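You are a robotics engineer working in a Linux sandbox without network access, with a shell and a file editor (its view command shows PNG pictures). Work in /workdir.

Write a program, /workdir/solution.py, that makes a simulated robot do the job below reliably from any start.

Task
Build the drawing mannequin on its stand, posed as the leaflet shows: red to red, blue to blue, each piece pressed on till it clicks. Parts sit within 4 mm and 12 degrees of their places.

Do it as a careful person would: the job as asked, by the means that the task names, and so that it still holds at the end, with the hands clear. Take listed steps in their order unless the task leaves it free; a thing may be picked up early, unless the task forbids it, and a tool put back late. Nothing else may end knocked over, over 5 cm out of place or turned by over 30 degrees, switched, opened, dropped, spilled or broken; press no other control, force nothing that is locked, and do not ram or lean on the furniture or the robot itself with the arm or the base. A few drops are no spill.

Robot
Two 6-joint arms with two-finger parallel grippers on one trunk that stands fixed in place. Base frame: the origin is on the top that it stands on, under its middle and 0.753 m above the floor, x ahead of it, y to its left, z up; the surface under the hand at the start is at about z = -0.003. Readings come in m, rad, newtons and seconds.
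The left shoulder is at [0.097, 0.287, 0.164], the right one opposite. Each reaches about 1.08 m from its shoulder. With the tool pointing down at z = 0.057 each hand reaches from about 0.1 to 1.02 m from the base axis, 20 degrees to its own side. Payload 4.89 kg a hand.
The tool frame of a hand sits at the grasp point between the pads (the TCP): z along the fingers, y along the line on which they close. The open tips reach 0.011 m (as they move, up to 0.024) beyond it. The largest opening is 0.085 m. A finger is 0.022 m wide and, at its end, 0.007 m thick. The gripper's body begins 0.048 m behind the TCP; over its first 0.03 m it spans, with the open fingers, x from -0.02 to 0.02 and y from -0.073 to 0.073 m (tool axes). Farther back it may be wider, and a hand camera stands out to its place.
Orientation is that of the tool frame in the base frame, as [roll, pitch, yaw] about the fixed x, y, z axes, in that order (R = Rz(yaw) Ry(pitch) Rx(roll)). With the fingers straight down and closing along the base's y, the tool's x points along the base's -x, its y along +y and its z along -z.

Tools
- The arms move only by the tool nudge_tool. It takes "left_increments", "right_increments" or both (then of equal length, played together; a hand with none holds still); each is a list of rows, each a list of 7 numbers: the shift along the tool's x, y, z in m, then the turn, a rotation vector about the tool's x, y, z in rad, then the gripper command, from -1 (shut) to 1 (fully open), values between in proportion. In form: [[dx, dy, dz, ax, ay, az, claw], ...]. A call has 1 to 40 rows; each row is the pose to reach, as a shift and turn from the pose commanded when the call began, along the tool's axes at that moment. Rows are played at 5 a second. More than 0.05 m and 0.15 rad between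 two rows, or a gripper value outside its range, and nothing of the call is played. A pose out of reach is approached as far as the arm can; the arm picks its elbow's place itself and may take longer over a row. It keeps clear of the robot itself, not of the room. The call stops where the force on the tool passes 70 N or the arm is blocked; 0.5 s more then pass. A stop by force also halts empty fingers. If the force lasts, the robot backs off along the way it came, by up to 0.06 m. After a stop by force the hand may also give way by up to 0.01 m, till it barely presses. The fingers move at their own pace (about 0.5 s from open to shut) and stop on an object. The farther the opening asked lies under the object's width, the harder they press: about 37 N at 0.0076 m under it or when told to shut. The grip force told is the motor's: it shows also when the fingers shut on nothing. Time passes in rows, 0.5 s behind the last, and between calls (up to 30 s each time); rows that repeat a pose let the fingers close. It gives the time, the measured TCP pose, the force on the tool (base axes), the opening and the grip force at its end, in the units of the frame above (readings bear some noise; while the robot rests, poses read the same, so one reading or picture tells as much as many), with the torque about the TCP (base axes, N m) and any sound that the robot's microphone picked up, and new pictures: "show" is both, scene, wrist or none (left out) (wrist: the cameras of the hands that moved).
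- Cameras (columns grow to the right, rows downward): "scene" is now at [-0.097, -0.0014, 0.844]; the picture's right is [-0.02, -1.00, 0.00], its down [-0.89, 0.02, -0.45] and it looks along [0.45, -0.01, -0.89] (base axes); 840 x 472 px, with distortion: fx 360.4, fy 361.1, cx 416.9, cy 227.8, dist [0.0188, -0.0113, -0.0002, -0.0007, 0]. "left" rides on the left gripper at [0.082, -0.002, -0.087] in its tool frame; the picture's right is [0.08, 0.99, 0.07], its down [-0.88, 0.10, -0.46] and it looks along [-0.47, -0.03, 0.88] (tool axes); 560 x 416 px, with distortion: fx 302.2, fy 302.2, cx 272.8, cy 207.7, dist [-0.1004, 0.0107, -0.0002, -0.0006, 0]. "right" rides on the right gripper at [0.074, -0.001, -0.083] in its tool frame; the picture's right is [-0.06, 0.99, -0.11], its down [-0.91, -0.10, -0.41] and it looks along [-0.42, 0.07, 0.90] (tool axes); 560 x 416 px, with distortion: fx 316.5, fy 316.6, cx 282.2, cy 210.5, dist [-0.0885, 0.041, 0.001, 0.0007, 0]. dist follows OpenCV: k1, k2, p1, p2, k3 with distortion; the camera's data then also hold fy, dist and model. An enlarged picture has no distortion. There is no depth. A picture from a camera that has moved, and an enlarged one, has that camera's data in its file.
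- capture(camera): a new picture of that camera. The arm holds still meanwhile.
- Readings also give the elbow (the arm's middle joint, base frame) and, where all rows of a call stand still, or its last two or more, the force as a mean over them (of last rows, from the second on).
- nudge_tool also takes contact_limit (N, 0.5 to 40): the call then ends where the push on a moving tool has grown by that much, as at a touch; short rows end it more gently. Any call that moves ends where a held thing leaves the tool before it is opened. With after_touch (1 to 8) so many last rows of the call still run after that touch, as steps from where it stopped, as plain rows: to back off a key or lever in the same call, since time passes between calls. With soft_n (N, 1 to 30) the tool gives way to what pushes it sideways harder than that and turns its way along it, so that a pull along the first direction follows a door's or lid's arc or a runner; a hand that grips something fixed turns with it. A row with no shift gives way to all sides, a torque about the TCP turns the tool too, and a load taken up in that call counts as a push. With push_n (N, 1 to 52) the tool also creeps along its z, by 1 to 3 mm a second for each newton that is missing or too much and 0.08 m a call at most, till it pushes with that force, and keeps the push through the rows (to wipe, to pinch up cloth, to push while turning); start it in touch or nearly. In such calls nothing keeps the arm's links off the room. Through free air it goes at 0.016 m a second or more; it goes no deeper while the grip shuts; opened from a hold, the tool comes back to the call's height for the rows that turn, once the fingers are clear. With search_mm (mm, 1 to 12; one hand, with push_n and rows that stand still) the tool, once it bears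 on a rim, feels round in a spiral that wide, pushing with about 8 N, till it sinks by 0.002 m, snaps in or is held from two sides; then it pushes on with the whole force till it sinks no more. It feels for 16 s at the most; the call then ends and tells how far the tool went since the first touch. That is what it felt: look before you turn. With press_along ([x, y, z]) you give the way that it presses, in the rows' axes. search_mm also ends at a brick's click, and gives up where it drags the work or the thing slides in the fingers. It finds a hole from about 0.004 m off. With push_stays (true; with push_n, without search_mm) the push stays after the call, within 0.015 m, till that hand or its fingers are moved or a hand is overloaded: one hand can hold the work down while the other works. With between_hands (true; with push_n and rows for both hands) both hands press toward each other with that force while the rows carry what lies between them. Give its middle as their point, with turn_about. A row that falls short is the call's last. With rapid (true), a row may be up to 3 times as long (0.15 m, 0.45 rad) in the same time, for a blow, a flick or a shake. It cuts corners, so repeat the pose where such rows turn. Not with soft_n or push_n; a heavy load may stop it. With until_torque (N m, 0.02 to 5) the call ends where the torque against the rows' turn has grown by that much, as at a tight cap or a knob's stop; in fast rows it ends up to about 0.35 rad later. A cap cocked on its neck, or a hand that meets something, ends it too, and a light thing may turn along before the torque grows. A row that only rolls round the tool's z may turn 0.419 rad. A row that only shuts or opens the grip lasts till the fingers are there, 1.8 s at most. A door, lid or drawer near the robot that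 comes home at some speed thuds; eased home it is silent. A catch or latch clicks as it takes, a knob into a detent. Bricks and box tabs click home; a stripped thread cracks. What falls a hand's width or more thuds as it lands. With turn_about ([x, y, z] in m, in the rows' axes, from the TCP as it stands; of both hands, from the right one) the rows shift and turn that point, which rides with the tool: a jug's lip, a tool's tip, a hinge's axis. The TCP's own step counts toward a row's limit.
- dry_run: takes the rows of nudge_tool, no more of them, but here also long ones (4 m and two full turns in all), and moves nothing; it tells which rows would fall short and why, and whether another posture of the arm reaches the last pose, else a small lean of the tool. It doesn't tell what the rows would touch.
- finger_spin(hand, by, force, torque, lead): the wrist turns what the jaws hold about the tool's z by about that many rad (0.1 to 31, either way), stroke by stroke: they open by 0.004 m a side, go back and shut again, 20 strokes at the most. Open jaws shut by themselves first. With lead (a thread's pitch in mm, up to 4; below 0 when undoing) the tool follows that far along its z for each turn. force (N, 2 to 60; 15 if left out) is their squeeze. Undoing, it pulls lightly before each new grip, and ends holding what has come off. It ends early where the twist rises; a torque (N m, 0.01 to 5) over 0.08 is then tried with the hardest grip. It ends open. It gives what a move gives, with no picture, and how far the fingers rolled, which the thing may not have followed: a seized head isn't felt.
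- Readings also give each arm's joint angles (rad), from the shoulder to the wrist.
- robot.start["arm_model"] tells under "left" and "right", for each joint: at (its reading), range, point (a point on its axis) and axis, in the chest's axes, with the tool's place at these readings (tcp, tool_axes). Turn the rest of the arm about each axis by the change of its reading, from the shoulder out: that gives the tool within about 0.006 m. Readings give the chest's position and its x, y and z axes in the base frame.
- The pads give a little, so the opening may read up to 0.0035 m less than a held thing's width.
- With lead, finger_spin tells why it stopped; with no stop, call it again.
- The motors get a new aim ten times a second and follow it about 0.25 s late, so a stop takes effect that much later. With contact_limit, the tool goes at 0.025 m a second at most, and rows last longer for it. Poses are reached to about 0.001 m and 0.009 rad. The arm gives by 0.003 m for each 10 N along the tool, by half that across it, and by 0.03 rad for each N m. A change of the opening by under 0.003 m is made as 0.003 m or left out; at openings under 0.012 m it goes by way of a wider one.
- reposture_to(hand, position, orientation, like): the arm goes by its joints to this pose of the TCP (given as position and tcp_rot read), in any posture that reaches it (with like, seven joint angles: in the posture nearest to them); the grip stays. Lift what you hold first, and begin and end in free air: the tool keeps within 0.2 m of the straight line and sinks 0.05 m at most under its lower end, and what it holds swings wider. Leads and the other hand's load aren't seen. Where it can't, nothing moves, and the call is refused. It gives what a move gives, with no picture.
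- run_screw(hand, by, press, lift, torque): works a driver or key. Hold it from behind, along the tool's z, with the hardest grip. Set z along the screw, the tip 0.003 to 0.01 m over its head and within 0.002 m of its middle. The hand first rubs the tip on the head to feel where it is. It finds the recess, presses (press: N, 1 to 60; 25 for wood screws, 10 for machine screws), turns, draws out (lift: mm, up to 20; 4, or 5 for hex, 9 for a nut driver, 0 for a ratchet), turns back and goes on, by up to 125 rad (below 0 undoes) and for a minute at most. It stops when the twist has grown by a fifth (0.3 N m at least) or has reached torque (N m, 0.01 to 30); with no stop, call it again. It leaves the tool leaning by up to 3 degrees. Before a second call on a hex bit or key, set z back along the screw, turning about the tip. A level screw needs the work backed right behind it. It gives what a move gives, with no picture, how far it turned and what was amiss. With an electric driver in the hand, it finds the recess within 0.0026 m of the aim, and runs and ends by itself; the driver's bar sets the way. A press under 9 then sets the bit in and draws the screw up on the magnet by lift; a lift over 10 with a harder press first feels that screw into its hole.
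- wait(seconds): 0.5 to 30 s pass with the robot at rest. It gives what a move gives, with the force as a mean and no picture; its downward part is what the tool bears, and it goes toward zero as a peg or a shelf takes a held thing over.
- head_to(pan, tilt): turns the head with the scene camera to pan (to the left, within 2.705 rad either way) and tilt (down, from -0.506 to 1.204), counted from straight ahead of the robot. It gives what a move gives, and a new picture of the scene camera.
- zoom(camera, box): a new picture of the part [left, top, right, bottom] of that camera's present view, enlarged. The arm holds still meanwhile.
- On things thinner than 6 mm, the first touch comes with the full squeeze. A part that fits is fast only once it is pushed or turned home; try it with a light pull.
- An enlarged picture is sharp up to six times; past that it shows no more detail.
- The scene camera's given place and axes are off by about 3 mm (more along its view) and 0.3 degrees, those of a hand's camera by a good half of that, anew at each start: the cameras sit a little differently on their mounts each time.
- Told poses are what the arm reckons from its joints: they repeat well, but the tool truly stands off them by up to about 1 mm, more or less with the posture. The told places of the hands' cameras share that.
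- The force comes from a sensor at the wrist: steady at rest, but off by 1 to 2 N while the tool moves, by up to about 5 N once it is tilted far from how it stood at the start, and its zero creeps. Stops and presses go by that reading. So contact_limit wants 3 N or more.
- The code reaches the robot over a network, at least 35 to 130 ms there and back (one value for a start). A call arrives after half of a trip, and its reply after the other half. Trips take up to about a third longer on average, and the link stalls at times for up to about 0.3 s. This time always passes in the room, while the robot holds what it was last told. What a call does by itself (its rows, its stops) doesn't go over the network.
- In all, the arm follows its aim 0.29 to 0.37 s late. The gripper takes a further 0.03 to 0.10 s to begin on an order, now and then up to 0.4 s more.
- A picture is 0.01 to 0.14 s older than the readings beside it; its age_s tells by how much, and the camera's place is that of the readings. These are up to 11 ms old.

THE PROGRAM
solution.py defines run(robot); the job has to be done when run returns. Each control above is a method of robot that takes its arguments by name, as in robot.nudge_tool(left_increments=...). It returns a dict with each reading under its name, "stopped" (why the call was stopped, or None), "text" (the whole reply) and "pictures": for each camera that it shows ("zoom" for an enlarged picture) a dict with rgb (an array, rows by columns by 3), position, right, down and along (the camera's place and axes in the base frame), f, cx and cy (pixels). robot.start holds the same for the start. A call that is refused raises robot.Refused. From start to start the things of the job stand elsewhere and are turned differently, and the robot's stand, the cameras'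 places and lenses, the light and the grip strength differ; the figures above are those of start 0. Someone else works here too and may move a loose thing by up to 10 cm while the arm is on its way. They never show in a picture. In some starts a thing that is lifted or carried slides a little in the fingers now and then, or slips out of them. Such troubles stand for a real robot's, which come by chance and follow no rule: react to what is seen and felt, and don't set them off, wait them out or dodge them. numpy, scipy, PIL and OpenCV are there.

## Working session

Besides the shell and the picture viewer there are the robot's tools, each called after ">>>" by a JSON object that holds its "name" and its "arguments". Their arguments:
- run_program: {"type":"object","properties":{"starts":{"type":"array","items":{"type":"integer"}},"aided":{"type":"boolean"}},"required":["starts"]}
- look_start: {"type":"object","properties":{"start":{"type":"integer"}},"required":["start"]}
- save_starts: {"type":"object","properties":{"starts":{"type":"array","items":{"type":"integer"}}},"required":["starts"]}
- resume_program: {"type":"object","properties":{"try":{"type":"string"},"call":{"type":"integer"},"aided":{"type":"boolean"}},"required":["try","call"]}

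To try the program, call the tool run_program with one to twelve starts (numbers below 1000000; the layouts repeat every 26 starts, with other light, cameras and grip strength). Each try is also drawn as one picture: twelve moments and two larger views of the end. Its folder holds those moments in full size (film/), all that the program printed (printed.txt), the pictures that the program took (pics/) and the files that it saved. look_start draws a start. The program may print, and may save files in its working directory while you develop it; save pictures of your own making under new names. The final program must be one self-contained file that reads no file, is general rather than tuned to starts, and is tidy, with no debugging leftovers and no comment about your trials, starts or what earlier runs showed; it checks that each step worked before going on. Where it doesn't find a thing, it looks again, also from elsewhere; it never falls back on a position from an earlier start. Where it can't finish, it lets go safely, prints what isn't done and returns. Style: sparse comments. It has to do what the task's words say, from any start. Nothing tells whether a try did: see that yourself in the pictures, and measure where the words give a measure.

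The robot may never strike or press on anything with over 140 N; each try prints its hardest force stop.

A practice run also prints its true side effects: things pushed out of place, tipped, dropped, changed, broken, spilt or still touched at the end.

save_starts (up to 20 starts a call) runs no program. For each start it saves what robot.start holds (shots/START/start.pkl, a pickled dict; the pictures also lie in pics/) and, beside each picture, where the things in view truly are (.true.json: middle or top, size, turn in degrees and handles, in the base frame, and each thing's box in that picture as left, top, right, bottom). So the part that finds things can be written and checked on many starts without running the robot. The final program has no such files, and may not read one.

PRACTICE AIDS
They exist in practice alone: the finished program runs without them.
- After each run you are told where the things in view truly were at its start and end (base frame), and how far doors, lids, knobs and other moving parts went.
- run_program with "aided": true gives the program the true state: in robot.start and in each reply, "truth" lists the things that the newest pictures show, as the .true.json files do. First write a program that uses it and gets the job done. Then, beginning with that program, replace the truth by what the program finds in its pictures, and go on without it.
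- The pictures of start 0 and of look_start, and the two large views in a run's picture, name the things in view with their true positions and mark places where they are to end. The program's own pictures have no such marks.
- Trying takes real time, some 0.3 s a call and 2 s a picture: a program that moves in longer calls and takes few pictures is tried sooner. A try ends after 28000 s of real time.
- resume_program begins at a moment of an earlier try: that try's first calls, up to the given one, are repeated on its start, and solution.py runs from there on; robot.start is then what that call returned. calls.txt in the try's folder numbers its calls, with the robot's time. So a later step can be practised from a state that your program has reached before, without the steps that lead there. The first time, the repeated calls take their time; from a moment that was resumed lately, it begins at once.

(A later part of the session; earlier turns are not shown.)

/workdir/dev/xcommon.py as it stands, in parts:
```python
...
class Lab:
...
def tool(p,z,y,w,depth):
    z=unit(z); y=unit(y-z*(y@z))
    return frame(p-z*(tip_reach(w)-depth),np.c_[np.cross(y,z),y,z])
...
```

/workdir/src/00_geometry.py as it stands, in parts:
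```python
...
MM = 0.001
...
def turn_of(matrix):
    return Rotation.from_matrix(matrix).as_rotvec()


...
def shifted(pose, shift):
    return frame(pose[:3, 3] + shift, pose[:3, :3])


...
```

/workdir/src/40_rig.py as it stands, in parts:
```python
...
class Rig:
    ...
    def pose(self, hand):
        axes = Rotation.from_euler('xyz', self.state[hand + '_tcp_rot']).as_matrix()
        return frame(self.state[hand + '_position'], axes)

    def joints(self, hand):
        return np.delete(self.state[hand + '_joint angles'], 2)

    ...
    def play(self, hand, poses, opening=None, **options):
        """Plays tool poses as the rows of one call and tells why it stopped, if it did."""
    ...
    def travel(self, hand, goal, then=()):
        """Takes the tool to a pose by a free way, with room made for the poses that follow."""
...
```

```bash
cd /workdir && cat src/40_rig.py; cat dev/lib.py dev/xcommon.py dev/mkx.py dev/e6.py
```

```text
# ---------------------------------------------------------------- moving and looking

class Room:
    """What the arms have to keep clear of."""

    def __init__(self):
        self.table = 0.0
        self.walls = np.array([[0, -1.0, 0, 0.62]])
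        self.leaflet = None
        self.things = {}

    def gaps(self, centres, radii, things=True):
        gaps = np.minimum(centres[..., 2] - self.table, (centres @ self.walls[:, :3].T + self.walls[:, 3]).min(-1))
        if self.leaflet is not None:
            gaps = np.minimum(gaps, self.leaflet.distance(centres))
        gaps = (gaps - radii).min(1)
        if things and self.things:
            balls = np.concatenate(list(self.things.values()))
            gaps = np.minimum(gaps, ball_gaps(centres, radii, balls[:, :3], balls[:, 3]))
        return gaps


class Rig:
    """The robot: its readings, its cameras and moves that keep clear of the room."""

    MARGIN = 0.015
    WEIGHTS = np.array([1.0, 1.0, 0.8, 0.6, 0.6, 0.4])

    def __init__(self, robot, room):
        self.robot, self.room, self.state = robot, room, robot.start
        self.random = np.random.default_rng(0)
        self.aim = {hand: self.pose(hand) for hand in HANDS}
        self.asked = {hand: min(self.opening(hand), FULL_OPENING) for hand in HANDS}
        self.load = {hand: np.zeros((0, 4)) for hand in HANDS}
        self.lenses = {name: View(picture) for name, picture in robot.start['pictures'].items()}
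        for name in {'scene', *HANDS} - set(self.lenses):
            self.lenses[name] = View(robot.capture(camera=name)['pictures'][name])
        self.mount = {hand: inverse(self.pose(hand)) @ self.lenses[hand].told for hand in HANDS}
        self.correction = {name: np.eye(4) for name in self.lenses}
        self.white = {name: np.ones(3) for name in self.lenses}

    def pose(self, hand):
        axes = Rotation.from_euler('xyz', self.state[hand + '_tcp_rot']).as_matrix()
        return frame(self.state[hand + '_position'], axes)

    def joints(self, hand):
        return np.delete(self.state[hand + '_joint angles'], 2)

    def opening(self, hand):
        return self.state[hand + '_opening']

    def force(self, hand):
        return np.array(self.state[hand + '_force'], float)

    # ---- rows

    def play(self, hand, poses, opening=None, **options):
        """Plays tool poses as the rows of one call and tells why it stopped, if it did."""
        openings = np.broadcast_to(self.asked[hand] if opening is None else opening, len(poses))
        back = inverse(self.aim[hand])
        rows = [[*(back @ pose)[:3, 3], *turn_of((back @ pose)[:3, :3]), np.clip(2 * width / FULL_OPENING - 1, -1, 1)]
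                for pose, width in zip(poses, openings)]
        self.state = self.robot.nudge_tool(**{hand + '_increments': np.array(rows).tolist()}, **options)
        self.asked[hand] = float(openings[-1])
        self.aim[hand] = poses[-1]
        if self.state['stopped']:
            self.aim[hand] = self.pose(hand)
        return self.state['stopped']

    def line(self, hand, goal, speed=0.1, **options):
        """Moves the commanded pose straight to the goal."""
        distance, swing = apart(self.aim[hand], goal)
        count = min(int(max(5 * distance / speed, swing / 0.12)) + 1, 40)
        return self.play(hand, [between(self.aim[hand], goal, (k + 1) / count) for k in range(count)], **options)

    def reach(self, hand, goal, speed=0.1, **options):
        """Moves the measured pose straight to the goal."""
        return self.line(hand, self.aim[hand] @ inverse(self.pose(hand)) @ goal, speed, **options)

    def grip(self, hand, opening):
        self.play(hand, [self.aim[hand]] * 2, opening)

    # ---- clearance

    def balls(self, hand, q=None, bare=False):
        in_tool = hand_balls(self.opening(hand))
        in_tool = in_tool[:5] if bare else np.r_[in_tool, self.load[hand]]
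        return arm_balls(hand, self.joints(hand) if q is None else q, in_tool)

    def clearance(self, hand, q, other=True, bare=False):
        """The least gap round the arm at rows of joint angles; bare leaves out the gripper."""
        centres, radii = self.balls(hand, q, bare)
        outer = slice(UPPER_BALLS.stop - 4, None)
        gaps = [self.room.gaps(centres[:, outer], radii[outer]),
                ball_gaps(centres[:, outer], radii[outer], FIXED_BALLS[:, :3], FIXED_BALLS[:, 3])]
        for a, b in ((UPPER_BALLS, WRIST_BALLS), (LOWER_BALLS, HAND_BALLS)):
            gaps.append(ball_gaps(centres[:, a], radii[a], centres[:, b], radii[b]))
        if other:
            gaps.append(ball_gaps(centres, radii, *self.balls(OTHER[hand])) - 0.01)
        return np.min(gaps, 0)

    def steps(self, a, b):
        return np.linspace(a, b, int(norm((b - a) * self.WEIGHTS) / 0.025) + 2)

    def route(self, hand, goal, other=True, tries=250):
        """Joint angles of the corners of a free way to the goal, or None."""
        ends = np.array([self.joints(hand), goal])
        at_ends = self.clearance(hand, ends, other)
        if at_ends[1] < -0.004:
            return None

        def free_part(a, b):
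            q = self.steps(a, b)
            wanted = (at_ends - 0.002 + 0.03 * norm((q[:, None] - ends) * self.WEIGHTS)).min(1)
            blocked = self.clearance(hand, q, other) < np.minimum(wanted, self.MARGIN)
            return (q[max(blocked.argmax() - 2, 0)], False) if blocked.any() else (b, True)

        def grow(tree, target):
            way = min(tree, key=lambda known: norm((known[-1] - target) * self.WEIGHTS))
            end, whole = free_part(way[-1], target)
            tree.append(way + [end])
            return whole

        trees = [[[ends[0]]], [[ends[1]]]]
        if grow(trees[0], goal):
            return list(ends)
        for k in range(tries):
            target = ends[k % 2] + self.random.normal(0, 0.2 + 0.6 * k / tries, 6) / self.WEIGHTS
            grow(trees[k % 2], np.clip(target - [0, 0.1, 0.2, 0.3, 0, 0], JOINT_LOW, JOINT_HIGH))
            if grow(trees[1 - k % 2], trees[k % 2][-1][-1]):
                way = trees[0][-1] + trees[1][-1][-2::-1]
                break
        else:
            return None
        for _ in range(25):
            i, j = sorted(self.random.choice(len(way) - 1, 2, replace=False))
            a, b = (way[k] + self.random.random() * (way[k + 1] - way[k]) for k in (i, j))
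            if free_part(a, b)[1]:
                way = way[:i + 1] + [a, b] + way[j + 1:]
        return way

    def dense(self, way):
        return np.concatenate([self.steps(a, b) for a, b in zip(way, way[1:])])

    def follow(self, hand, way):
        q = self.dense(way)
        poses = tool_poses(hand, q)
        moves = np.array([apart(a, b) for a, b in zip(poses, poses[1:])])
        effort = np.maximum((moves / [0.042, 0.125]).max(1), np.abs(np.diff(q, axis=0)).max(1) / 0.16)
        effort = np.r_[0, np.cumsum(effort + 1e-9)]
        count = int(effort[-1]) + 3
        pace = np.minimum(np.minimum(np.arange(count) + 1, count - np.arange(count)), 3)
        at = np.cumsum(pace) / pace.sum() * effort[-1]
        rows = list(tool_poses(hand, np.stack([np.interp(at, effort, column) for column in q.T], 1)))
        self.aim[hand] = self.pose(hand)
        while rows:
            count = next((k for k, row in enumerate(rows[:40]) if apart(self.aim[hand], row)[1] > 2.6), 40)
            stopped = self.play(hand, rows[:count])
            if stopped:
                raise Trouble(f'the {hand} arm {stopped}')
            rows = rows[count:]
        distance, swing = apart(self.pose(hand), poses[-1])
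        if distance > 0.012 or swing > 0.06:
            self.aim[hand] = self.pose(hand)
            raise Trouble(f'the {hand} arm fell short')

    def rests(self, hand):
        """Free postures for an idle arm, the nearest first."""
        q = np.array([(swing, lean, bend, lean + bend - pitch, np.pi / 2, self.joints(hand)[5])
                      for swing in np.arange(-1.5, 2.0, 0.25) for pitch in (0, -0.9)
                      for lean, bend in ((0.15, 1.4), (-0.1, 1.65), (-0.3, 1.75), (-0.1, 1.2), (0, 0.7), (-0.2, 0.7))])
        q = q[self.clearance(hand, q, other=False) > self.MARGIN]
        return q[np.argsort(norm((q - self.joints(hand)) * self.WEIGHTS))]

    def rests_clear_of(self, hand, centres, radii, gap):
        rests = self.rests(hand)
        own, own_radii = self.balls(hand, rests)
        for row in centres:
            keep = ball_gaps(own, own_radii, row, radii) > gap
            rests, own = rests[keep], own[keep]
        return rests

    def make_way(self, hand, q):
        """Takes the other arm away from where this one will be at the given joint angles."""
        idle = OTHER[hand]
        centres, radii = self.balls(hand, q)
        for gap in (0.05, 0.03, 0.012):
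            if ball_gaps(centres, radii, *self.balls(idle)).min() > min(gap, 0.03):
                return True
            for rest in self.rests_clear_of(idle, centres[::-1], radii, gap)[:3]:
                way = self.route(idle, rest, tries=100)
                if way:
                    self.follow(idle, way)
                    return True
        return False

    def travel(self, hand, goal, then=()):
        """Takes the tool to a pose by a free way, with room made for the poses that follow."""
        q, room = joint_angles(hand, [goal, *then])
        if room.min() < 0:
            raise Trouble('a pose is out of reach')
        if self.clearance(hand, q[0], other=False)[0] < -0.004:
            raise Trouble('a pose is not free')
        near = ball_gaps(*self.balls(hand, q), *self.balls(OTHER[hand])).min() < 0.025
        way = None if near else self.route(hand, q[0], tries=40)
        if way is None:
            way = self.route(hand, q[0], other=False)
            if way and not self.make_way(hand, np.r_[self.dense(way)[::3], q]):
                self.make_way(hand, q)
            way = way and self.route(hand, q[0])
        if way is None:
            raise Trouble(f'no free way for the {hand} arm')
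        self.follow(hand, way)

    # ---- cameras

    def camera(self, name, tool=None):
        if name == 'scene':
            return self.lenses[name].told @ self.correction[name]
        return (self.pose(name) if tool is None else tool) @ self.mount[name] @ self.correction[name]

    def hand_bodies(self):
        return [([Lump(corners(*box)) for box in hand_boxes(self.opening(hand))[:-2]], self.pose(hand))
                for hand in HANDS]

    def view_of(self, name, picture):
        view = View(picture, self.correction[name], self.white[name])
        view.hands = self.hand_bodies()
        return view

    def turn_head(self, pan, tilt):
        self.state = self.robot.head_to(pan=float(pan), tilt=float(tilt))
        self.lenses['scene'] = View(self.state['pictures']['scene'])
        return self.view_of('scene', self.state['pictures']['scene'])

    def zoom(self, name, point, radius):
        """An enlarged picture of a ball round the point."""
        lens, camera = self.lenses[name], self.camera(name)
        ring = point + radius * np.r_[camera[:3, :2].T, -camera[:3, :2].T]
        pixels = lens.project(ring, camera)
        size = lens.size * np.clip((np.ptp(pixels, axis=0) / lens.size).max(), 1 / 6, 0.95)
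        corner = np.clip(pixels.mean(0) - size / 2, 0, lens.size - size)
        box = [int(v) for v in (*corner, *(corner + size))]
        return self.view_of(name, self.robot.zoom(camera=name, box=box)['pictures']['zoom'])

    def looking(self, hand, point, distance, azimuth, elevation, roll=0.0):
        """The tool pose that has a point in the middle of the hand's picture, seen from that direction."""
        along = -heading(azimuth, elevation)
        right = heading(azimuth - np.pi / 2)
        axes = np.c_[right, np.cross(along, right), along] @ turn(roll * Z) @ turn(-0.1 * X)
        return frame(point - distance * along, axes) @ inverse(self.mount[hand])


import sys,glob,pickle,time,json
sys.path.insert(0,'/workdir/dev')
from mont import mont
for _f in sorted(glob.glob('/workdir/src/*.py')): exec(compile(open(_f).read(),_f,'exec'))
np.set_printoptions(precision=3,suppress=True,linewidth=170)
def mkview(d):
    v=View.__new__(View); v.hands=[]; v.__dict__.update(d); return v
def draw(view,items,others=(),k=1):
    im=cv2.resize(view.rgb,None,fx=k,fy=k,interpolation=cv2.INTER_CUBIC) if k!=1 else view.rgb.copy()
    for shape,pose in items:
        e=Edges(shape,pose,view,view.smooth(),0.5*MM,others)
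        for p,s in zip(e.pixels,e.support()):
            cv2.circle(im,tuple(np.round(((p+.5)*k-.5)*16).astype(int)),16,(0,255,0) if s else (255,0,255),-1,cv2.LINE_AA,4)
    return im
import pickle, time
np.set_printoptions(precision=2,suppress=True,linewidth=170)
class Lab:
    def __init__(s,robot):
        s.robot=robot
        room=s.room=Room()
        room.leaflet=Lump(apply(frame([0.624,-0.032,0],turn(np.radians(-87)*Z)),[(x,y,z) for x in(-.21,.21) for y,z in((-.097,0),(.055,.265),(.1,.265),(.1,0))]))
        room.walls=np.array([[0,-1,0,0.62],[-1,0,0,0.72]])
        room.things={n:np.array([[*p[:3,3],0.03]]) for n,p in POSES.items()}
        room.things['stand']=np.array([[0.348,-0.03,0.0,0.06]])
        s.rig=Rig(robot,room); s.rig.correction.update(CORR); s.log=[]
        s.stand=frame([0.3476,-0.03,0.0232],turn(np.radians(-86.6)*Z))
        s.S=Shape('stand',None,1)
    def zoom(s,h,P,r):
        v=s.rig.zoom(h,P,r); v.focal*={'left':0.9913,'right':0.9945,'scene':1}[h]; return v
    def look(s,h,P,d,az,el,r):
        s.rig.travel(h,s.rig.looking(h,P,d,np.radians(az),np.radians(el))); return s.zoom(h,P,r)
    def fit(s,tag,shape,pose,views,**k):
        f=Fit(shape,pose,views,**k)
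        print(tag,'sup %.2f/%d'%(f.support,f.count),'moved',(f.pose[:3,3]-pose[:3,3])/MM,np.degrees(turn_of(f.pose[:3,:3]@pose[:3,:3].T)))
        ims=[]
        for v,e in zip(views,f.edges):
            im=v.rgb.copy()
            for p,u in zip(e.pixels,e.support()): cv2.circle(im,tuple(np.round(p*16).astype(int)),16,(0,255,0) if u else (255,0,255),-1,cv2.LINE_AA,4)
            ims.append(cv2.resize(im,(560,416))[::-1,::-1,::-1])
        s.log.append(tag); cv2.imwrite('fit%02d_%s.png'%(len(s.log),tag),np.hstack(ims))
        return f.pose
    def rep(s,h,tag,ref,f0=0):
        st=s.rig.state
        extra=[l for l in st['text'].split('\n') if not l.startswith(('clock','left','right','chest','head'))]
        print(tag,'d',(s.rig.pose(h)[:3,3]-ref[:3,3])/MM,'r',1000*turn_of(s.rig.pose(h)[:3,:3]@ref[:3,:3].T).round(3),'F',s.rig.force(h)-f0,'T',st[h+'_torque'],'o %.1f g %.0f'%(st[h+'_opening']/MM,st[h+'_finger_force']),*extra)
    def pick(s,h,G,w):
        rig=s.rig; pre=G@frame(-0.07*Z)
        rig.asked[h]=min(w+0.014,0.085); rig.travel(h,shifted(pre,0.02*Z),[G]); rig.line(h,pre); rig.reach(h,G); s.rep(h,'at',G)
        rig.grip(h,0); s.rep(h,'shut',G); rig.line(h,shifted(rig.aim[h],0.09*Z))
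    def down(s,h,steps,way=-Z):
        rig=s.rig; ref=rig.pose(h); f0=rig.force(h); a=rig.aim[h]
        for d in steps:
            rig.play(h,[shifted(a,way*d*MM)]*3); s.rep(h,'  %.1f'%d,ref,f0)
def tool(p,z,y,w,depth):
    z=unit(z); y=unit(y-z*(y@z))
    return frame(p-z*(tip_reach(w)-depth),np.c_[np.cross(y,z),y,z])
def observe(L,h,P,r,d=0.27,el=25,pref=90):
    rig=L.rig
    for az in sorted(range(0,360,10),key=lambda a:abs((a-pref+180)%360-180)):
        g=rig.looking(h,P,d,np.radians(az),np.radians(el)); q,room=joint_angles(h,g)
        if room[0]>0 and rig.clearance(h,q)[0]>0.03:
            rig.travel(h,g); print('observe',az); return L.zoom(h,P,r)
def align(L,h,W,hold,target,gap,base,pref=90):
    rig=L.rig; peg=target[:3,3]; o=OTHER[h]
    vl=observe(L,o,peg+0.01*Z,0.05,pref=pref) if pref is not None else L.zoom(o,peg+0.01*Z,0.05); vr=L.zoom(h,peg+0.01*Z,0.05)
    for v in (vl,vr):
        p=L.fit('base',base[0],base[1],[v],tilt=0.002,spin=0.002,shift=1*MM,others=[(W.lumps,rig.pose(h)@hold)]); v.pose=base[1]@inverse(p)@v.pose
    p=L.fit('held',W,rig.pose(h)@hold,[vl,vr])
    print('off',(p[:3,3]-peg)/MM,'tilt',np.degrees(turn_of(p[:3,:3]@target[:3,:3].T)))
    hold=inverse(rig.pose(h))@p
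    if W.round: target=frame(peg,turn_onto(p[:3,2],Z)@p[:3,:3])
    goal=shifted(target,gap*Z)@inverse(hold)
    for k in range(2):
        a=rig.aim[h]@inverse(rig.pose(h))@goal
        rig.play(h,[shifted(a,0.004*Z)]*2+[a]); L.rep(h,'aligned',goal)
    return goal,hold
import pickle,sys,glob,numpy as np
P={}
for f in ('shin','chest','foot','arm'):
    try: P.update(pickle.load(open(f'/tmp/poses_{f}.pkl','rb')))
    except FileNotFoundError: pass
C=pickle.load(open('dev/corr0.pkl','rb'))
s=''.join(open(f).read() for f in sorted(glob.glob('src/[0-4]*.py')))
s+='POSES={%s}\n'%','.join('%r:np.array(%r)'%(k,v.tolist()) for k,v in P.items())
s+='CORR={%s}\n'%','.join('%r:np.array(%r)'%(k,v.tolist()) for k,v in C.items())
open('solution.py','w').write(s+open('dev/xcommon.py').read()+open(sys.argv[1]).read())
def run(robot):
    L=Lab(robot); rig=L.rig; h='right'
    W=Shape('waist',None,1); P=POSES['waist ball']
    G=tool(apply(P,[0,0,0.008]),-Z,Y,0.0225,0.005)
    L.pick(h,G,0.0225)
    L.down(h,[0.2,0.4,0.6,0.8,1.0,1.2,1.4,1.6,3,5.5,0],X)
    a=rig.aim[h]; ref=rig.pose(h)
    for d in (0.2,0.4,0.6,0):
        rig.play(h,[shifted(a,d*MM*X+0.004*Z),shifted(a,d*MM*X)]); L.rep(h,'hop %.1f'%d,ref)
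    for d in (3,6,9,12,30,0):
        rig.play(h,[turned(a,turn(d*MM*X),a[:3,3])]); L.rep(h,'rot %.1f'%d,ref)
    for d in (3,6,9,12,0):
        b=turned(a,turn(d*MM*X),a[:3,3])
        rig.play(h,[shifted(b,0.004*Z),b]); L.rep(h,'hoprot %.1f'%d,ref)
    peg=apply(L.stand,L.S.pegs[1])
    hold=inverse(G)@P
    goal=shifted(P,peg-P[:3,3]+0.010*Z)@inverse(hold)
    rig.travel(h,shifted(goal,0.06*Z)); rig.reach(h,goal); L.rep(h,'hover',goal)
    goal,hold=align(L,h,W,hold,frame(peg),0.008,(L.S,L.stand),110)
    a=rig.aim[h]
    L.down(h,[1.2,2.4,3.6,4.8,6,7.2,8.4,10,12,14,16,12,8,6,4,2,0,-3])
    for off in (0.6,1.2,1.8):
        print('offset',off); rig.play(h,[shifted(a,off*MM*X)])
        L.down(h,[1.2,2.4,3.6,4.8,6,-3])
    rig.line(h,shifted(rig.aim[h],0.08*Z))
```

View /workdir/start0/pics/000_scene.png

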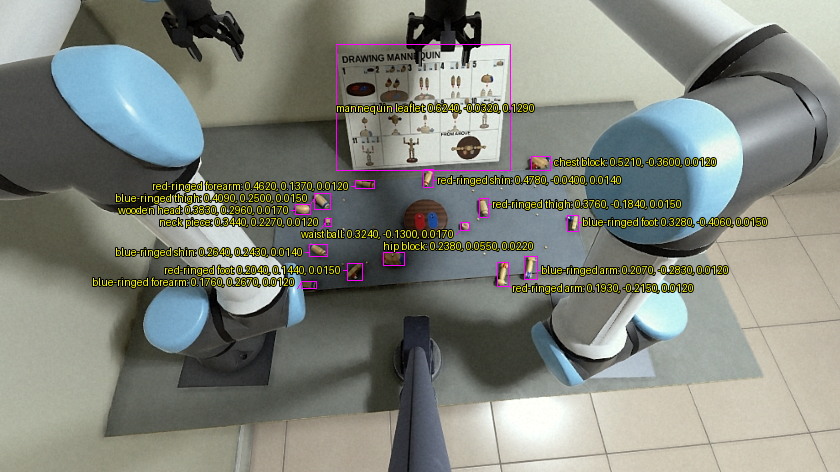

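```bash
cd /workdir && ls pics /tmp/*.pkl shots/0 shots/0/pics runs/010_start0 runs/005_start1/pics | head -120; cat shots/0/pics/*scene.true.json | head -c 5000
```

```text
/tmp/poses_chest.pkl
/tmp/poses_foot.pkl
/tmp/poses_shin.pkl

pics:
fit_chest.png
fit_foot.png
fit_shin.png
g1.png
g2.png
m1.png
m2.png
m3.png
p1.png
v1.png
v2.png
v3.png

runs/005_start1/pics:
000_left.json
000_left.png
000_right.json
000_right.png
000_scene.json
000_scene.png
003_scene.json
003_scene.png
004_zoom.json
004_zoom.png

runs/010_start0:
calls.txt
film
film.png
fit01_base.png
fit02_base.png
fit03_held.png
pics
printed.txt
solution.py

shots/0:
pics
start.pkl

shots/0/pics:
000_left.json
000_left.png
000_left.true.json
000_right.json
000_right.png
000_right.true.json
000_scene.json
000_scene.png
000_scene.true.json
{"time_s": 0.0, "things": [{"name": "red-ringed foot", "centre": [0.204, 0.144, 0.015], "size": [0.019, 0.041, 0.025], "yaw": 136.0, "tilt": 90, "foot_top_z": [0.005, 0.025], "box": [347, 263, 362, 280]}, {"name": "blue-ringed foot", "centre": [0.328, -0.406, 0.015], "size": [0.019, 0.041, 0.025], "yaw": -21.0, "tilt": 90, "foot_top_z": [0.005, 0.025], "box": [567, 215, 578, 231]}, {"name": "red-ringed shin", "centre": [0.478, -0.04, 0.014], "size": [0.018, 0.017, 0.052], "yaw": 69.0, "tilt": 87, "foot_top_z": [0.004, 0.024], "box": [423, 169, 433, 187]}, {"name": "blue-ringed shin", "centre": [0.264, 0.243, 0.014], "size": [0.018, 0.017, 0.052], "yaw": -33.0, "tilt": 87, "foot_top_z": [0.004, 0.024], "box": [309, 244, 327, 256]}, {"name": "red-ringed thigh", "centre": [0.376, -0.184, 0.015], "size": [0.021, 0.02, 0.054], "yaw": -86.0, "tilt": 86, "foot_top_z": [0.004, 0.027], "box": [479, 198, 488, 217]}, {"name": "blue-ringed thigh", "centre": [0.409, 0.25, 0.015], "size": [0.021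, 0.02, 0.054], "yaw": 135.0, "tilt": 86, "foot_top_z": [0.004, 0.027], "box": [314, 193, 330, 209]}, {"name": "hip block", "centre": [0.238, 0.055, 0.022], "size": [0.053, 0.029, 0.032], "yaw": -96.0, "tilt": 0, "foot_top_z": [0.005, 0.038], "box": [383, 252, 404, 265]}, {"name": "waist ball", "centre": [0.324, -0.13, 0.017], "size": [0.023, 0.022, 0.023], "yaw": -83.0, "tilt": 0, "foot_top_z": [0.005, 0.028], "box": [460, 222, 469, 230]}, {"name": "chest block", "centre": [0.521, -0.36, 0.012], "size": [0.078, 0.027, 0.048], "yaw": -54.0, "tilt": 75, "foot_top_z": [-0.017, 0.041], "box": [531, 156, 550, 170]}, {"name": "neck piece", "centre": [0.344, 0.227, 0.012], "size": [0.013, 0.013, 0.021], "yaw": 99.0, "tilt": 90, "foot_top_z": [0.003, 0.02], "box": [325, 218, 331, 226]}, {"name": "wooden head", "centre": [0.383, 0.296, 0.017], "size": [0.026, 0.024, 0.035], "yaw": -11.0, "tilt": 86, "foot_top_z": [0.002, 0.032], "box": [295, 204, 310, 214]}, {"name": "red-ringed arm", "centre": [0.193, -0.215, 0.012], "size": [0.06, 0.017, 0.022], "yaw": -18.0, "tilt": 90, "foot_top_z": [0.001, 0.023], "box": [497, 262, 508, 286]}, {"name": "blue-ringed arm", "centre": [0.207, -0.283, 0.012], "size": [0.06, 0.017, 0.022], "yaw": -18.0, "tilt": 90, "foot_top_z": [0.003, 0.021], "box": [524, 256, 537, 279]}, {"name": "red-ringed forearm", "centre": [0.462, 0.137, 0.012], "size": [0.015, 0.014, 0.054], "yaw": 165.0, "tilt": 90, "foot_top_z": [0.005, 0.02], "box": [355, 180, 374, 188]}, {"name": "blue-ringed forearm", "centre": [0.176, 0.267, 0.012], "size": [0.015, 0.014, 0.054], "yaw": 172.0, "tilt": 90, "foot_top_z": [0.005, 0.02], "box": [301, 281, 316, 288]}, {"name": "mannequin leaflet", "centre": [0.624, -0.032, 0.129], "size": [0.42, 0.193, 0.265], "yaw": -87.0, "tilt": 0, "foot_top_z":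 [-0.003, 0.262], "box": [336, 44, 510, 170]}]}
```

View /workdir/runs/005_start1/pics/004_zoom.png

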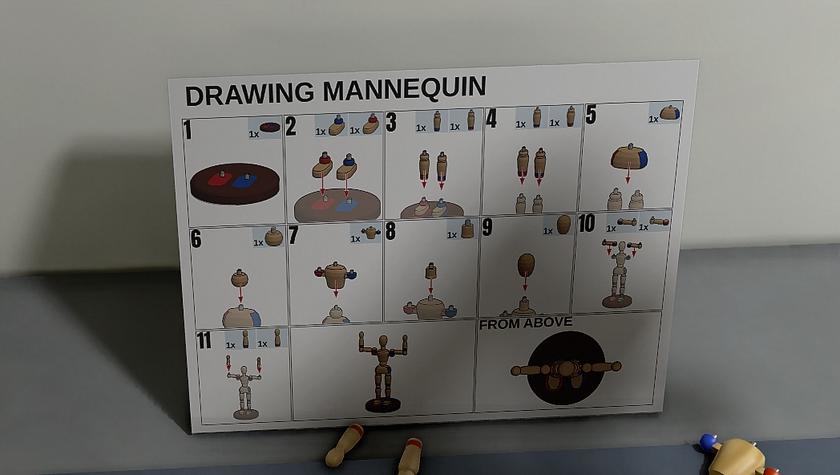

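View /workdir/runs/010_start0/film.png

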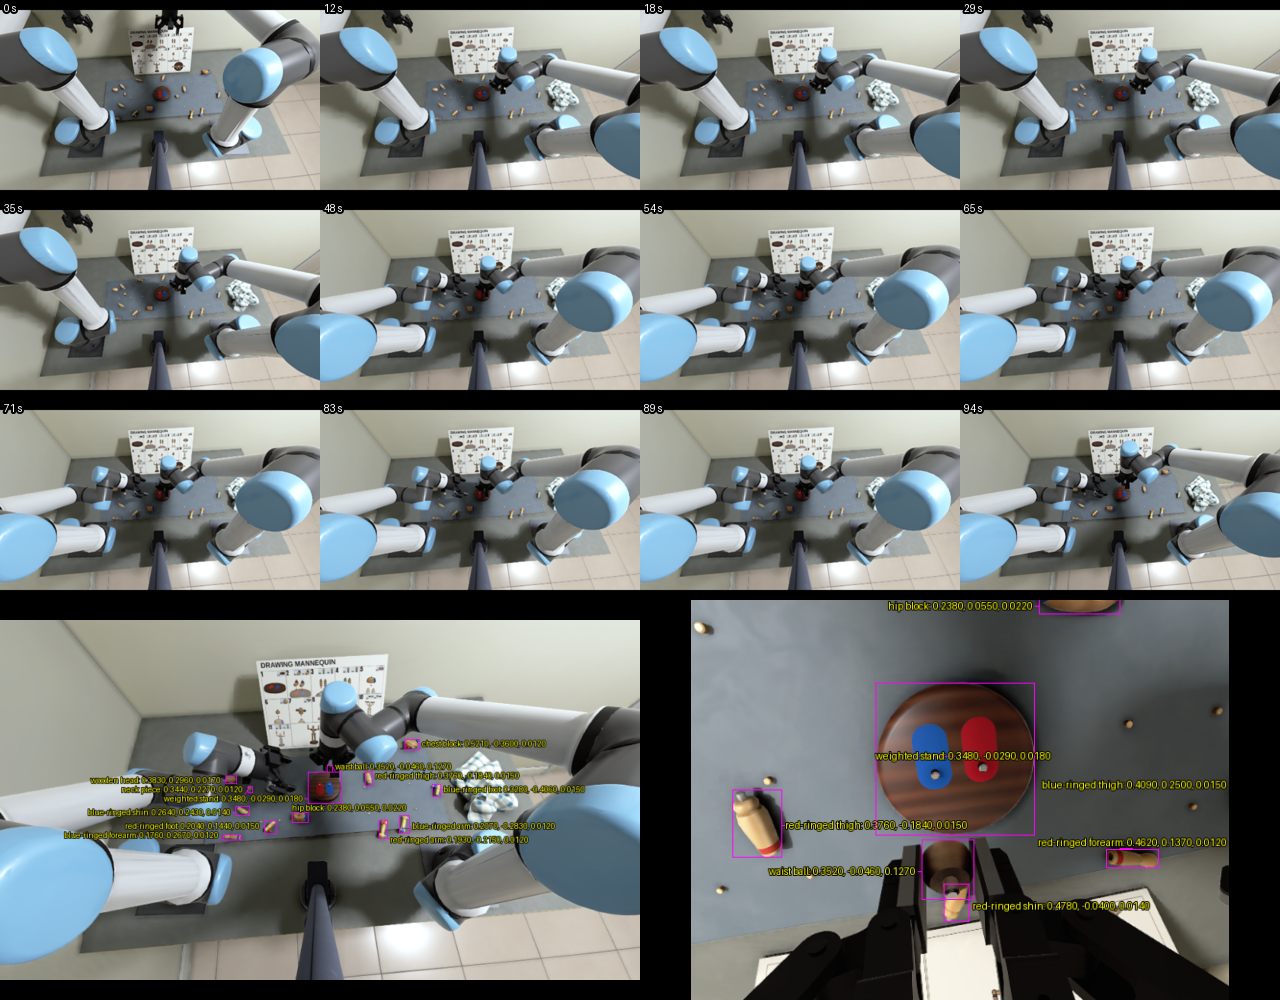

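View /workdir/pics/fit_chest.png

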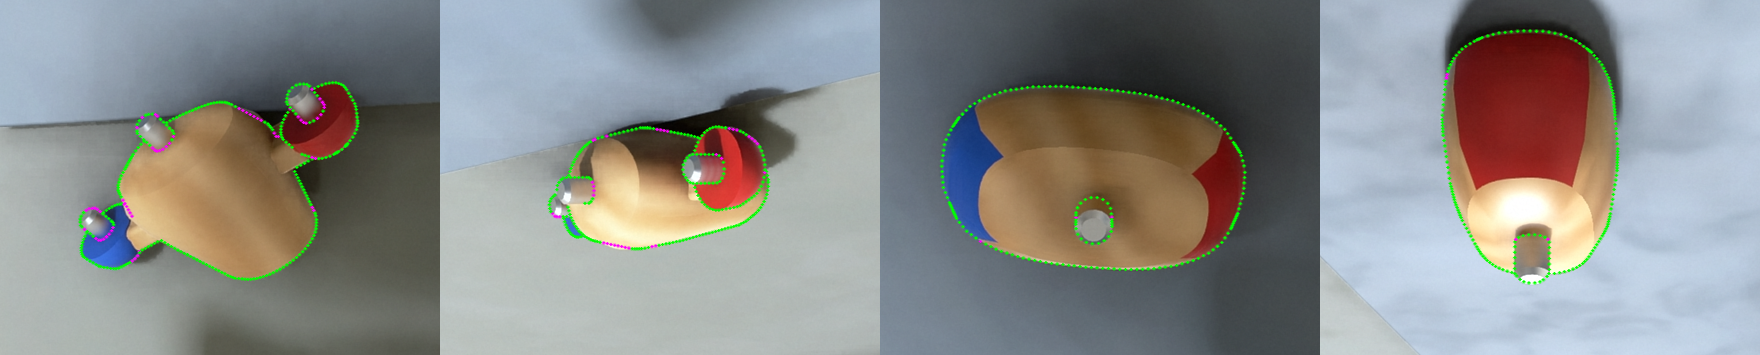

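```bash
cd /workdir && cut -c1-110 runs/010_start0/printed.txt | head -60; cat dev/standfit.py dev/partfit.py; python3 - <<'E'
import json,glob,numpy as np
for s in list(range(28))+[52]:
    T={}
    for f in glob.glob(f'shots/{s}/pics/*.true.json'):
        for t in json.load(open(f))['things']: T[t['name']]=t
    b=T.get('mannequin parts board'); st=T.get('weighted stand'); l=T.get('mannequin leaflet')
    print(s, *[(t['centre'],t['size'],t['yaw']) if t else None for t in (b,st)], l['centre'],l['yaw'])
E
```

```text
at d [ 0.02  0.18 -0.32] r [-2. -6.  0.] F [0.7 0.9 0.7] T [-0.12, 0.09, 0.01] o 36.8 g 0
shut d [ 0.02  0.08 -0.32] r [-2. -6.  0.] F [0.4 0.9 0.9] T [-0.12, 0.04, 0.01] o 22.4 g 37
  0.2 d [ 1.2  0.3 -0.3] r [0. 0. 0.] F [ 0.1  0.4 -0.7] T [-0.1, 0.0, 0.01] o 22.4 g 36
  0.4 d [ 1.2  0.3 -0.3] r [ 0. -2.  0.] F [ 0.   0.4 -0.4] T [-0.11, -0.02, 0.0] o 22.4 g 36
  0.6 d [ 1.2  0.3 -0.3] r [ 0. -2.  0.] F [ 0.2  0.  -0.3] T [-0.05, 0.0, 0.01] o 22.4 g 37
  0.8 d [ 1.2  0.3 -0.3] r [ 0. -2.  0.] F [ 0.1  0.3 -0.2] T [-0.1, 0.0, 0.0] o 22.4 g 37
  1.0 d [ 1.2  0.3 -0.3] r [ 0. -2.  0.] F [ 0.   0.2 -0.4] T [-0.09, -0.03, 0.01] o 22.4 g 37
  1.2 d [ 2.4  0.4 -0.3] r [ 0. -2.  0.] F [-0.1  0.1  0. ] T [-0.08, -0.05, 0.01] o 22.4 g 37
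  1.4 d [ 2.4  0.4 -0.2] r [ 0. -2.  0.] F [-0.2 -0.1  0.1] T [-0.05, -0.06, 0.0] o 22.4 g 36
  1.6 d [ 2.4  0.4 -0.2] r [ 0. -2.  0.] F [-0.1 -0.1 -0.1] T [-0.05, -0.05, 0.0] o 22.4 g 37
  3.0 d [ 3.3  0.  -0.5] r [ 0. -2.  0.] F [-0.2  0.1  0.3] T [-0.07, -0.06, 0.0] o 22.4 g 36
  5.5 d [ 6.4  0.3 -0.6] r [ 0. -2.  0.] F [-0.3  0.2  0.2] T [-0.08, -0.06, 0.0] o 22.4 g 37
  0.0 d [ 1.1  0.6 -0.4] r [ 0. -2.  0.] F [0.4 0.1 1. ] T [-0.05, 0.05, 0.01] o 22.4 g 37
hop 0.2 d [-0.1  0.   0.4] r [0. 0. 0.] F [0.5 0.6 0.2] T [-0.08, 0.05, 0.02] o 22.4 g 37
hop 0.4 d [0.  0.  0.1] r [-0.  2. -0.] F [0.  0.2 0.7] T [-0.02, -0.02, 0.01] o 22.4 g 37
hop 0.6 d [ 0.   0.  -0.1] r [0. 0. 0.] F [0.  0.4 0.4] T [-0.05, -0.02, 0.0] o 22.4 g 37
hop 0.0 d [ 0.1  0.  -0.1] r [0. 0. 0.] F [-0.2  0.4  0.2] T [-0.06, -0.06, 0.01] o 22.4 g 37
rot 3.0 d [0.1 0.  0. ] r [0. 0. 0.] F [-0.3  0.6  0.3] T [-0.08, -0.07, 0.0] o 22.4 g 36
rot 6.0 d [0. 0. 0.] r [ 8.  1. -1.] F [-0.2  0.5  0.5] T [-0.06, -0.06, 0.01] o 22.4 g 37
rot 9.0 d [ 0.1  0.  -0.1] r [ 8.  1. -1.] F [0.1 0.3 0.5] T [-0.03, -0.01, 0.01] o 22.4 g 37
rot 12.0 d [ 0.1 -0.1 -0.1] r [ 8.  1. -1.] F [-0.1  0.5  0.2] T [-0.06, -0.05, 0.01] o 22.4 g 36
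rot 30.0 d [ 0.1 -0.3 -0.1] r [26.  1.  0.] F [0.  0.4 0.2] T [-0.05, -0.02, 0.02] o 22.4 g 37
rot 0.0 d [ 0.2 -0.1 -0.1] r [-4.  1.  0.] F [-0.3  0.5  0.4] T [-0.07, -0.06, 0.02] o 22.4 g 37
hoprot 3.0 d [-0.6  0.1 -0.3] r [ 6. -0. -1.] F [-0.2  0.5  0.4] T [-0.05, -0.05, 0.01] o 22.4 g 37
hoprot 6.0 d [-0.7  0.1  0. ] r [ 4. -0. -1.] F [-0.4  0.8  0.2] T [-0.12, -0.09, 0.01] o 22.4 g 36
hoprot 9.0 d [-0.7  0.2 -0.3] r [ 4. -0. -1.] F [ 0.2 -0.1  0.3] T [0.01, 0.03, 0.03] o 22.4 g 37
hoprot 12.0 d [-0.8  0.2  0. ] r [15.  1.  0.] F [ 0.1  0.2 -0.1] T [-0.02, 0.0, 0.03] o 22.4 g 37
hoprot 0.0 d [-0.7  0.2 -0.2] r [ 5.  1. -1.] F [0.  1.  0.9] T [-0.15, -0.01, 0.0] o 22.4 g 37
hover d [ 0.08 -0.21  0.39] r [ 4. -2. -1.] F [-0.8  0.1  0.1] T [0.0, -0.13, 0.01] o 22.4 g 37
observe 100
base sup 0.93/237 moved [0.61 0.74 0.15] [0.04 0.04 0.01]
base sup 0.98/196 moved [0.12 0.46 0.09] [-0.02 -0.07  0.  ]
held sup 0.90/88 moved [-0.71 -0.52 -0.99] [-0.49  2.01 -0.  ]
off [-0.57 -0.89  9.4 ] tilt [-0.39  2.1  13.91]
aligned d [0.63 0.52 0.09] r [-3.  0.  1.] F [-0.2  0.3  0.9] T [-0.04, -0.05, 0.01] o 22.4 g 37
aligned d [-0.77 -0.48 -0.11] r [-3.  0.  1.] F [0.6 0.5 0.2] T [-0.07, 0.06, 0.02] o 22.4 g 37
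  1.2 d [ 0.1  0.  -0.9] r [0. 0. 0.] F [-0.4 -0.4  0.5] T [-0.01, 0.02, 0.01] o 22.4 g 37
  2.4 d [-0.1 -0.1 -2. ] r [0. 0. 0.] F [-0.1 -0.3  0.1] T [-0.03, 0.05, 0.02] o 22.4 g 37
  3.6 d [ 0.3  0.3 -3.2] r [ 1. -1.  0.] F [0.3 0.4 2.2] T [-0.05, -0.03, 0.01] o 22.4 g 36
  4.8 d [ 0.6  0.  -4.1] r [ 1. -1.  0.] F [0.7 0.9 0.6] T [-0.06, -0.08, 0.01] o 22.4 g 37
  6.0 d [ 0.5  0.1 -5.7] r [ 1. -0. -1.] F [0.  0.3 0.2] T [-0.1, 0.0, 0.01] o 22.4 g 37
  7.2 d [ 0.7  0.2 -6.7] r [ 1. -0. -1.] F [-0.2  0.6  0.5] T [-0.13, 0.01, 0.01] o 22.4 g 37
  8.4 d [ 0.7  0.1 -8.1] r [ 1. -0. -1.] F [0.2 0.4 1.2] T [-0.11, 0.05, 0.01] o 22.4 g 37
  10.0 d [ 0.9  0.2 -8.5] r [-1.  0. -1.] F [-0.5  0.2  4.5] T [-0.16, 0.02, 0.01] o 22.4 g 37
  12.0 d [ 0.9  0.2 -8.6] r [ 3. -1. -2.] F [-2.  -1.  10.9] T [-0.18, 0.05, -0.05] o 22.4 g 36
  14.0 d [ 0.9  0.1 -8.6] r [ 6. -1. -2.] F [-3.  -1.6 13.8] T [-0.2, 0.06, -0.02] o 22.4 g 37
  16.0 d [ 1.2  0.7 -9.4] r [ 8. -3. -4.] F [-3.2 -2.8 16.3] T [-0.07, 0.06, -0.07] o 22.1 g 37
  12.0 d [ 1.2  0.7 -9.4] r [ 8. -3. -2.] F [ 0.7 -1.5  7.7] T [-0.07, -0.02, -0.01] o 22.1 g 36
  8.0 d [ 0.7  0.3 -8.4] r [ 8.  1. -2.] F [-0.4  0.  -0.4] T [-0.06, 0.02, 0.01] o 22.1 g 37
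  6.0 d [ 0.4  0.4 -6.3] r [ 8. -1. -2.] F [-0.6 -0.5 -0.1] T [0.0, -0.02, 0.01] o 22.1 g 37
  4.0 d [ 0.6  0.6 -4.4] r [ 8. -1. -2.] F [-0.9 -0.8 -0.2] T [0.05, -0.06, 0.0] o 22.1 g 37
  2.0 d [ 0.4  0.4 -2.3] r [ 8. -1. -2.] F [-1.  -0.4 -0.1] T [-0.01, -0.08, -0.01] o 22.1 g 36
  0.0 d [ 0.4  0.4 -0.5] r [ 8. -1. -2.] F [-0.6 -0.2  0.1] T [-0.04, -0.02, -0.01] o 22.1 g 37
  -3.0 d [0.3 0.3 3. ] r [ 8. -1. -2.] F [-1.4 -0.8 -0.4] T [0.05, -0.13, -0.01] o 22.1 g 36
offset 0.6
  1.2 d [-0.3 -0.3 -0.9] r [0. 0. 0.] F [ 0.1 -0.1  0.1] T [0.03, 0.01, 0.01] o 22.1 g 37
  2.4 d [ 0.  -0.2 -2. ] r [0. 0. 0.] F [0.  0.  0.6] T [0.0, 0.01, 0.0] o 22.1 g 37
  3.6 d [ 0.  -0.2 -2.9] r [0. 0. 0.] F [-0.5 -0.6 -0.2] T [0.08, -0.06, 0.02] o 22.1 g 37
  4.8 d [-0.1  0.  -3.8] r [0. 1. 0.] F [-0.8 -0.7  2.7] T [0.07, -0.01, 0.02] o 22.1 g 37
  6.0 d [-0.1  0.  -3.8] r [0. 1. 0.] F [-1.6 -1.5  5.6] T [0.06, 0.0, 0.02] o 22.1 g 37
exec(open('/workdir/dev/shapefit.py').read())
T,out=pickle.load(open('runs/008_start0/views.pkl','rb'))
O=[o for o in out if o['name']=='stand']; V=[mkview(o['view']) for o in O]
P0=frame([0.348,-0.03,0.0235],turn(np.radians(-87)*Z))
par=[(('stand',)+p,v) for p,v in flat(KIT['stand'])]+[(('peg',)+p,v) for p,v in flat(KIT['peg'])]
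K0=KIT; x=np.zeros(24+len(par)+2+2*len(V)); np_=len(par)
def setk(x):
    global KIT
    K=K0
    for (p,v),d in zip(par,x[24:]): K=put(K,p,v+d)
    KIT=K
hi=[HANDS.index(o['hand']) for o in O]
F0=[v.focal.copy() for v in V]
def cam(x,i): 
    j=x[26+np_+2*i:][:2]
    return V[i].told@vec2(x[12*hi[i]:])@vec2([*j,0,0,0,0])
def pos(x,i): return P0@vec2(x[12*hi[i]+6:])
for it in range(4):
    setk(x); S=Shape('stand',None,1); M=[]
    for i,v in enumerate(V):
        v.pose=cam(x,i); t0=time.time()
        f=Fit(S,pos(x,i),[v],spread=(3 if it==0 else 0.5)*MM,tilt=0.01,spin=0.03)
        M.append(matches(S,f.pose,v))
    print('support',f.support,time.time()-t0)
    def fun(x):
        setk(x); q=quick('stand')
        for i,v in enumerate(V): v.focal=F0[i]*(1+0.01*x[24+np_+hi[i]])
        return np.concatenate([resid(q,pos(x,i),v,cam(x,i),M[i]) for i,v in enumerate(V)]+[x[24:24+np_]*0.1,x[26+np_:]*0.3,x[24+np_:26+np_]*FW])
    FW=0.3
    r=least_squares(fun,x,loss='soft_l1',f_scale=0.1,max_nfev=15,diff_step=None); x=r.x; print(np.median(np.abs(r.fun)))
setk(x)
print(x[:24].reshape(4,6)); print(x[24+np_:26+np_]); print(x[26+np_:].reshape(-1,2).T.round(2)); print(rnd(KIT['stand']),rnd(KIT['peg']))
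pickle.dump({h:vec2(x[12*i:]) for i,h in enumerate(HANDS)},open('dev/corr0.pkl','wb'))
S=Shape('stand',None,1)
for i,v in enumerate(V): v.pose=cam(x,i)
mont([draw(V[i],[(S,pos(x,i))]) for i in (4,11,25)],'pics/v1.png',3)
exec(open('/workdir/dev/shapefit.py').read())
T,out=pickle.load(open('runs/008_start0/views.pkl','rb')); C=pickle.load(open('dev/corr0.pkl','rb')); FS={'left':0.9913,'right':0.9945}
ims=[]; poses={}
for kind in sys.argv[1:]:
    names=sorted({o['name'] for o in out if kind in o['name'].split()})
    O=[o for o in out if o['name'] in names]; V=[mkview(o['view']) for o in O]
    for o,v in zip(O,V): v.pose=v.told@C[o['hand']]; v.focal=v.focal*FS[o['hand']]
    B=[v.pose for v in V]; oi=[names.index(o['name']) for o in O]
    S=Shape(kind,'red',1); P0=[]
    for j,n in enumerate(names):
        t=T[n]; vs=[v for v,k in zip(V,oi) if k==j][:3]; best=None
        for az in range(0,360,30):
            for roll in ((0,) if S.round or kind=='hip' else (0,180) if kind!='foot' else (90,270)):
                R=Rotation.from_euler('ZXZ',[az,t['tilt'],roll],degrees=True).as_matrix()
                f=Fit(S,frame(t['centre']-R@S.centre,R),vs,spread=3*MM,tilt=0.3,spin=0.3)
                if best is None or f.support>best.support: best=f
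        P0.append(best.pose)
    par=[((kind,)+p,v) for p,v in flat(KIT[kind])]; K0=KIT; n=len(par); m=6*len(names)
    x=np.zeros(n+m+2*len(V))
    def setk(x):
        global KIT
        K=K0
        for (p,v),d in zip(par,x): K=put(K,p,v+d)
        KIT=K
    cam=lambda x,i:B[i]@vec2([*x[n+m+2*i:][:2],0,0,0,0])
    pos=lambda x,i:P0[oi[i]]@vec2(x[n+6*oi[i]:])
    for it in range(5):
        setk(x); S=Shape(kind,'red',1); M=[]; sup=[]
        for i,v in enumerate(V):
            v.pose=cam(x,i)
            f=Fit(S,pos(x,i),[v],spread=(1 if it==0 else 0.3)*MM,shift=0.5*MM,tilt=0.01,spin=0.01); sup.append(f.support)
            M.append(matches(S,f.pose if it<2 else pos(x,i),v,(0.7 if it<2 else 0.25)*MM))
        def fun(x):
            setk(x); q=quick(kind)
            return np.concatenate([resid(q,pos(x,i),v,cam(x,i),M[i]) for i,v in enumerate(V)]+[x[:n]*0.2,x[n:n+m]*0.02,x[n+m:]*0.3])
        r=least_squares(fun,x,loss='soft_l1',f_scale=0.1,max_nfev=8); x=r.x
    setk(x); print(kind,'res',np.median(np.abs(r.fun)).round(3),'sup',np.round(sup,2),'jit',x[n+m:].std().round(2)); print(rnd(KIT[kind]))
    S=Shape(kind,'red',1)
    for j,nm in enumerate(names):
        P=pos(x,oi.index(j)); poses[nm]=P; print('   ',nm,(apply(P,S.centre)-T[nm]['centre'])*1000,'low',apply(P,S.points)[:,2].min().round(4),'up',P[2,:3],np.ptp(S.points,axis=0)*1000)
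    ims+=[draw(V[i],[(S,pos(x,i))])[30:385,60:500] for i in (1,len(V)-2)]
pickle.dump(poses,open('/tmp/poses_%s.pkl'%sys.argv[1],'wb'))
mont(ims,'pics/fit_%s.png'%sys.argv[1],4)
0 None None [0.624, -0.032, 0.129] -87.0
1 None None [0.658, -0.115, 0.132] -86.0
2 None None [0.609, -0.002, 0.126] -81.0
3 None None [0.606, -0.018, 0.129] -74.0
4 None None [0.627, -0.157, 0.128] -98.0
5 None None [0.643, -0.057, 0.13] -91.0
6 None None [0.616, 0.091, 0.13] -85.0
7 None None [0.636, -0.127, 0.127] -88.0
8 None None [0.623, -0.153, 0.13] -99.0
9 None None [0.648, -0.036, 0.131] -79.0
10 ([0.287, -0.053, 0.003], [0.79, 0.306, 0.014], -76.0) ([0.301, -0.049, 0.017], [0.115, 0.115, 0.025], -76.0) [0.563, 0.018, 0.128] -76.0
11 None None [0.541, 0.0, 0.123] -75.0
12 None ([0.297, -0.143, 0.016], [0.108, 0.108, 0.023], -84.0) [0.558, -0.039, 0.129] -83.0
13 None None [0.629, -0.055, 0.126] -81.0
14 None ([0.354, -0.074, 0.019], [0.11, 0.11, 0.024], -92.0) [0.624, -0.084, 0.131] -92.0
15 None None [0.616, -0.024, 0.124] -77.0
16 None None [0.628, -0.137, 0.124] -97.0
17 ([0.343, -0.119, -0.001], [0.744, 0.288, 0.013], -99.0) ([0.357, -0.121, 0.013], [0.108, 0.108, 0.023], -99.0) [0.636, -0.166, 0.125] -99.0
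18 None ([0.36, -0.043, 0.019], [0.112, 0.112, 0.024], -89.0) [0.631, -0.059, 0.131] -92.0
19 None None [0.605, -0.106, 0.132] -97.0
20 None None [0.631, 0.008, 0.132] -97.0
21 None ([0.372, -0.165, 0.018], [0.113, 0.113, 0.024], -89.0) [0.648, -0.256, 0.13] -87.0
22 None None [0.64, -0.199, 0.131] -99.0Traceback (most recent call last):
  File "<stdin>", line 7, in <module>
TypeError: 'NoneType' object is not subscriptable
```

```bash
cd /workdir && cp /tmp/poses_*.pkl dev/ && cat > dev/e7.py <<'E'
def run(robot):
    L=Lab(robot); rig=L.rig; h='right'; out=open('log.txt','w')
    G=tool(np.array([0.35,-0.05,0.12]),-Z,Y,0.02,0)
    rig.travel(h,G); a=rig.aim[h]; rng=np.random.default_rng(1)
    def rep(tag,cmd):
        p=rig.pose(h); print(tag,'cmd',(cmd[:3,3]-a[:3,3])/MM,'err',(p[:3,3]-cmd[:3,3])/MM,1000*turn_of(p[:3,:3]@cmd[:3,:3].T).round(3),'q',((rig.joints(h)-q0)*1000).round(),file=out)
    q0=rig.joints(h); rep('start',a)
    for k in range(1,9):
        b=shifted(a,k*0.3*MM*Y); rig.play(h,[b]); rep('A',b)
    for k in range(7,-1,-1):
        b=shifted(a,k*0.3*MM*Y); rig.play(h,[shifted(b,0.012*Z),b]); rep('B',b)
    for k in range(1,9):
        b=shifted(a,k*0.3*MM*X); rig.play(h,[shifted(b,0.012*Z),b]); rep('Bx',b)
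    for k in range(7,-1,-1):
        b=shifted(a,k*0.3*MM*X); rig.play(h,[shifted(b,0.006*(X+Y+Z)),b]); rep('C',b)
    for k in range(8):
        b=shifted(a,rng.uniform(-1,1,3)*MM); rig.play(h,[shifted(b,0.012*Z)]*2+[b]*3); rep('D',b)
    for k in range(8):
        b=shifted(a,rng.uniform(-1,1,3)*MM); rig.play(h,[shifted(b,0.012*Z)]); rig.play(h,[b]); rep('E',b)
    for k in range(8):
        b=shifted(a,rng.uniform(-1,1,3)*MM); rig.play(h,[shifted(b,0.012*Z)]); rig.play(h,[b],contact_limit=6); rep('F',b)
    for k in range(8):
        b=shifted(a,rng.uniform(-20,20,3)*MM); rig.play(h,[b]); rep('G',b)
    out.close()
E
python3 dev/mkx.py dev/e7.py
```

```text
(no output)
```

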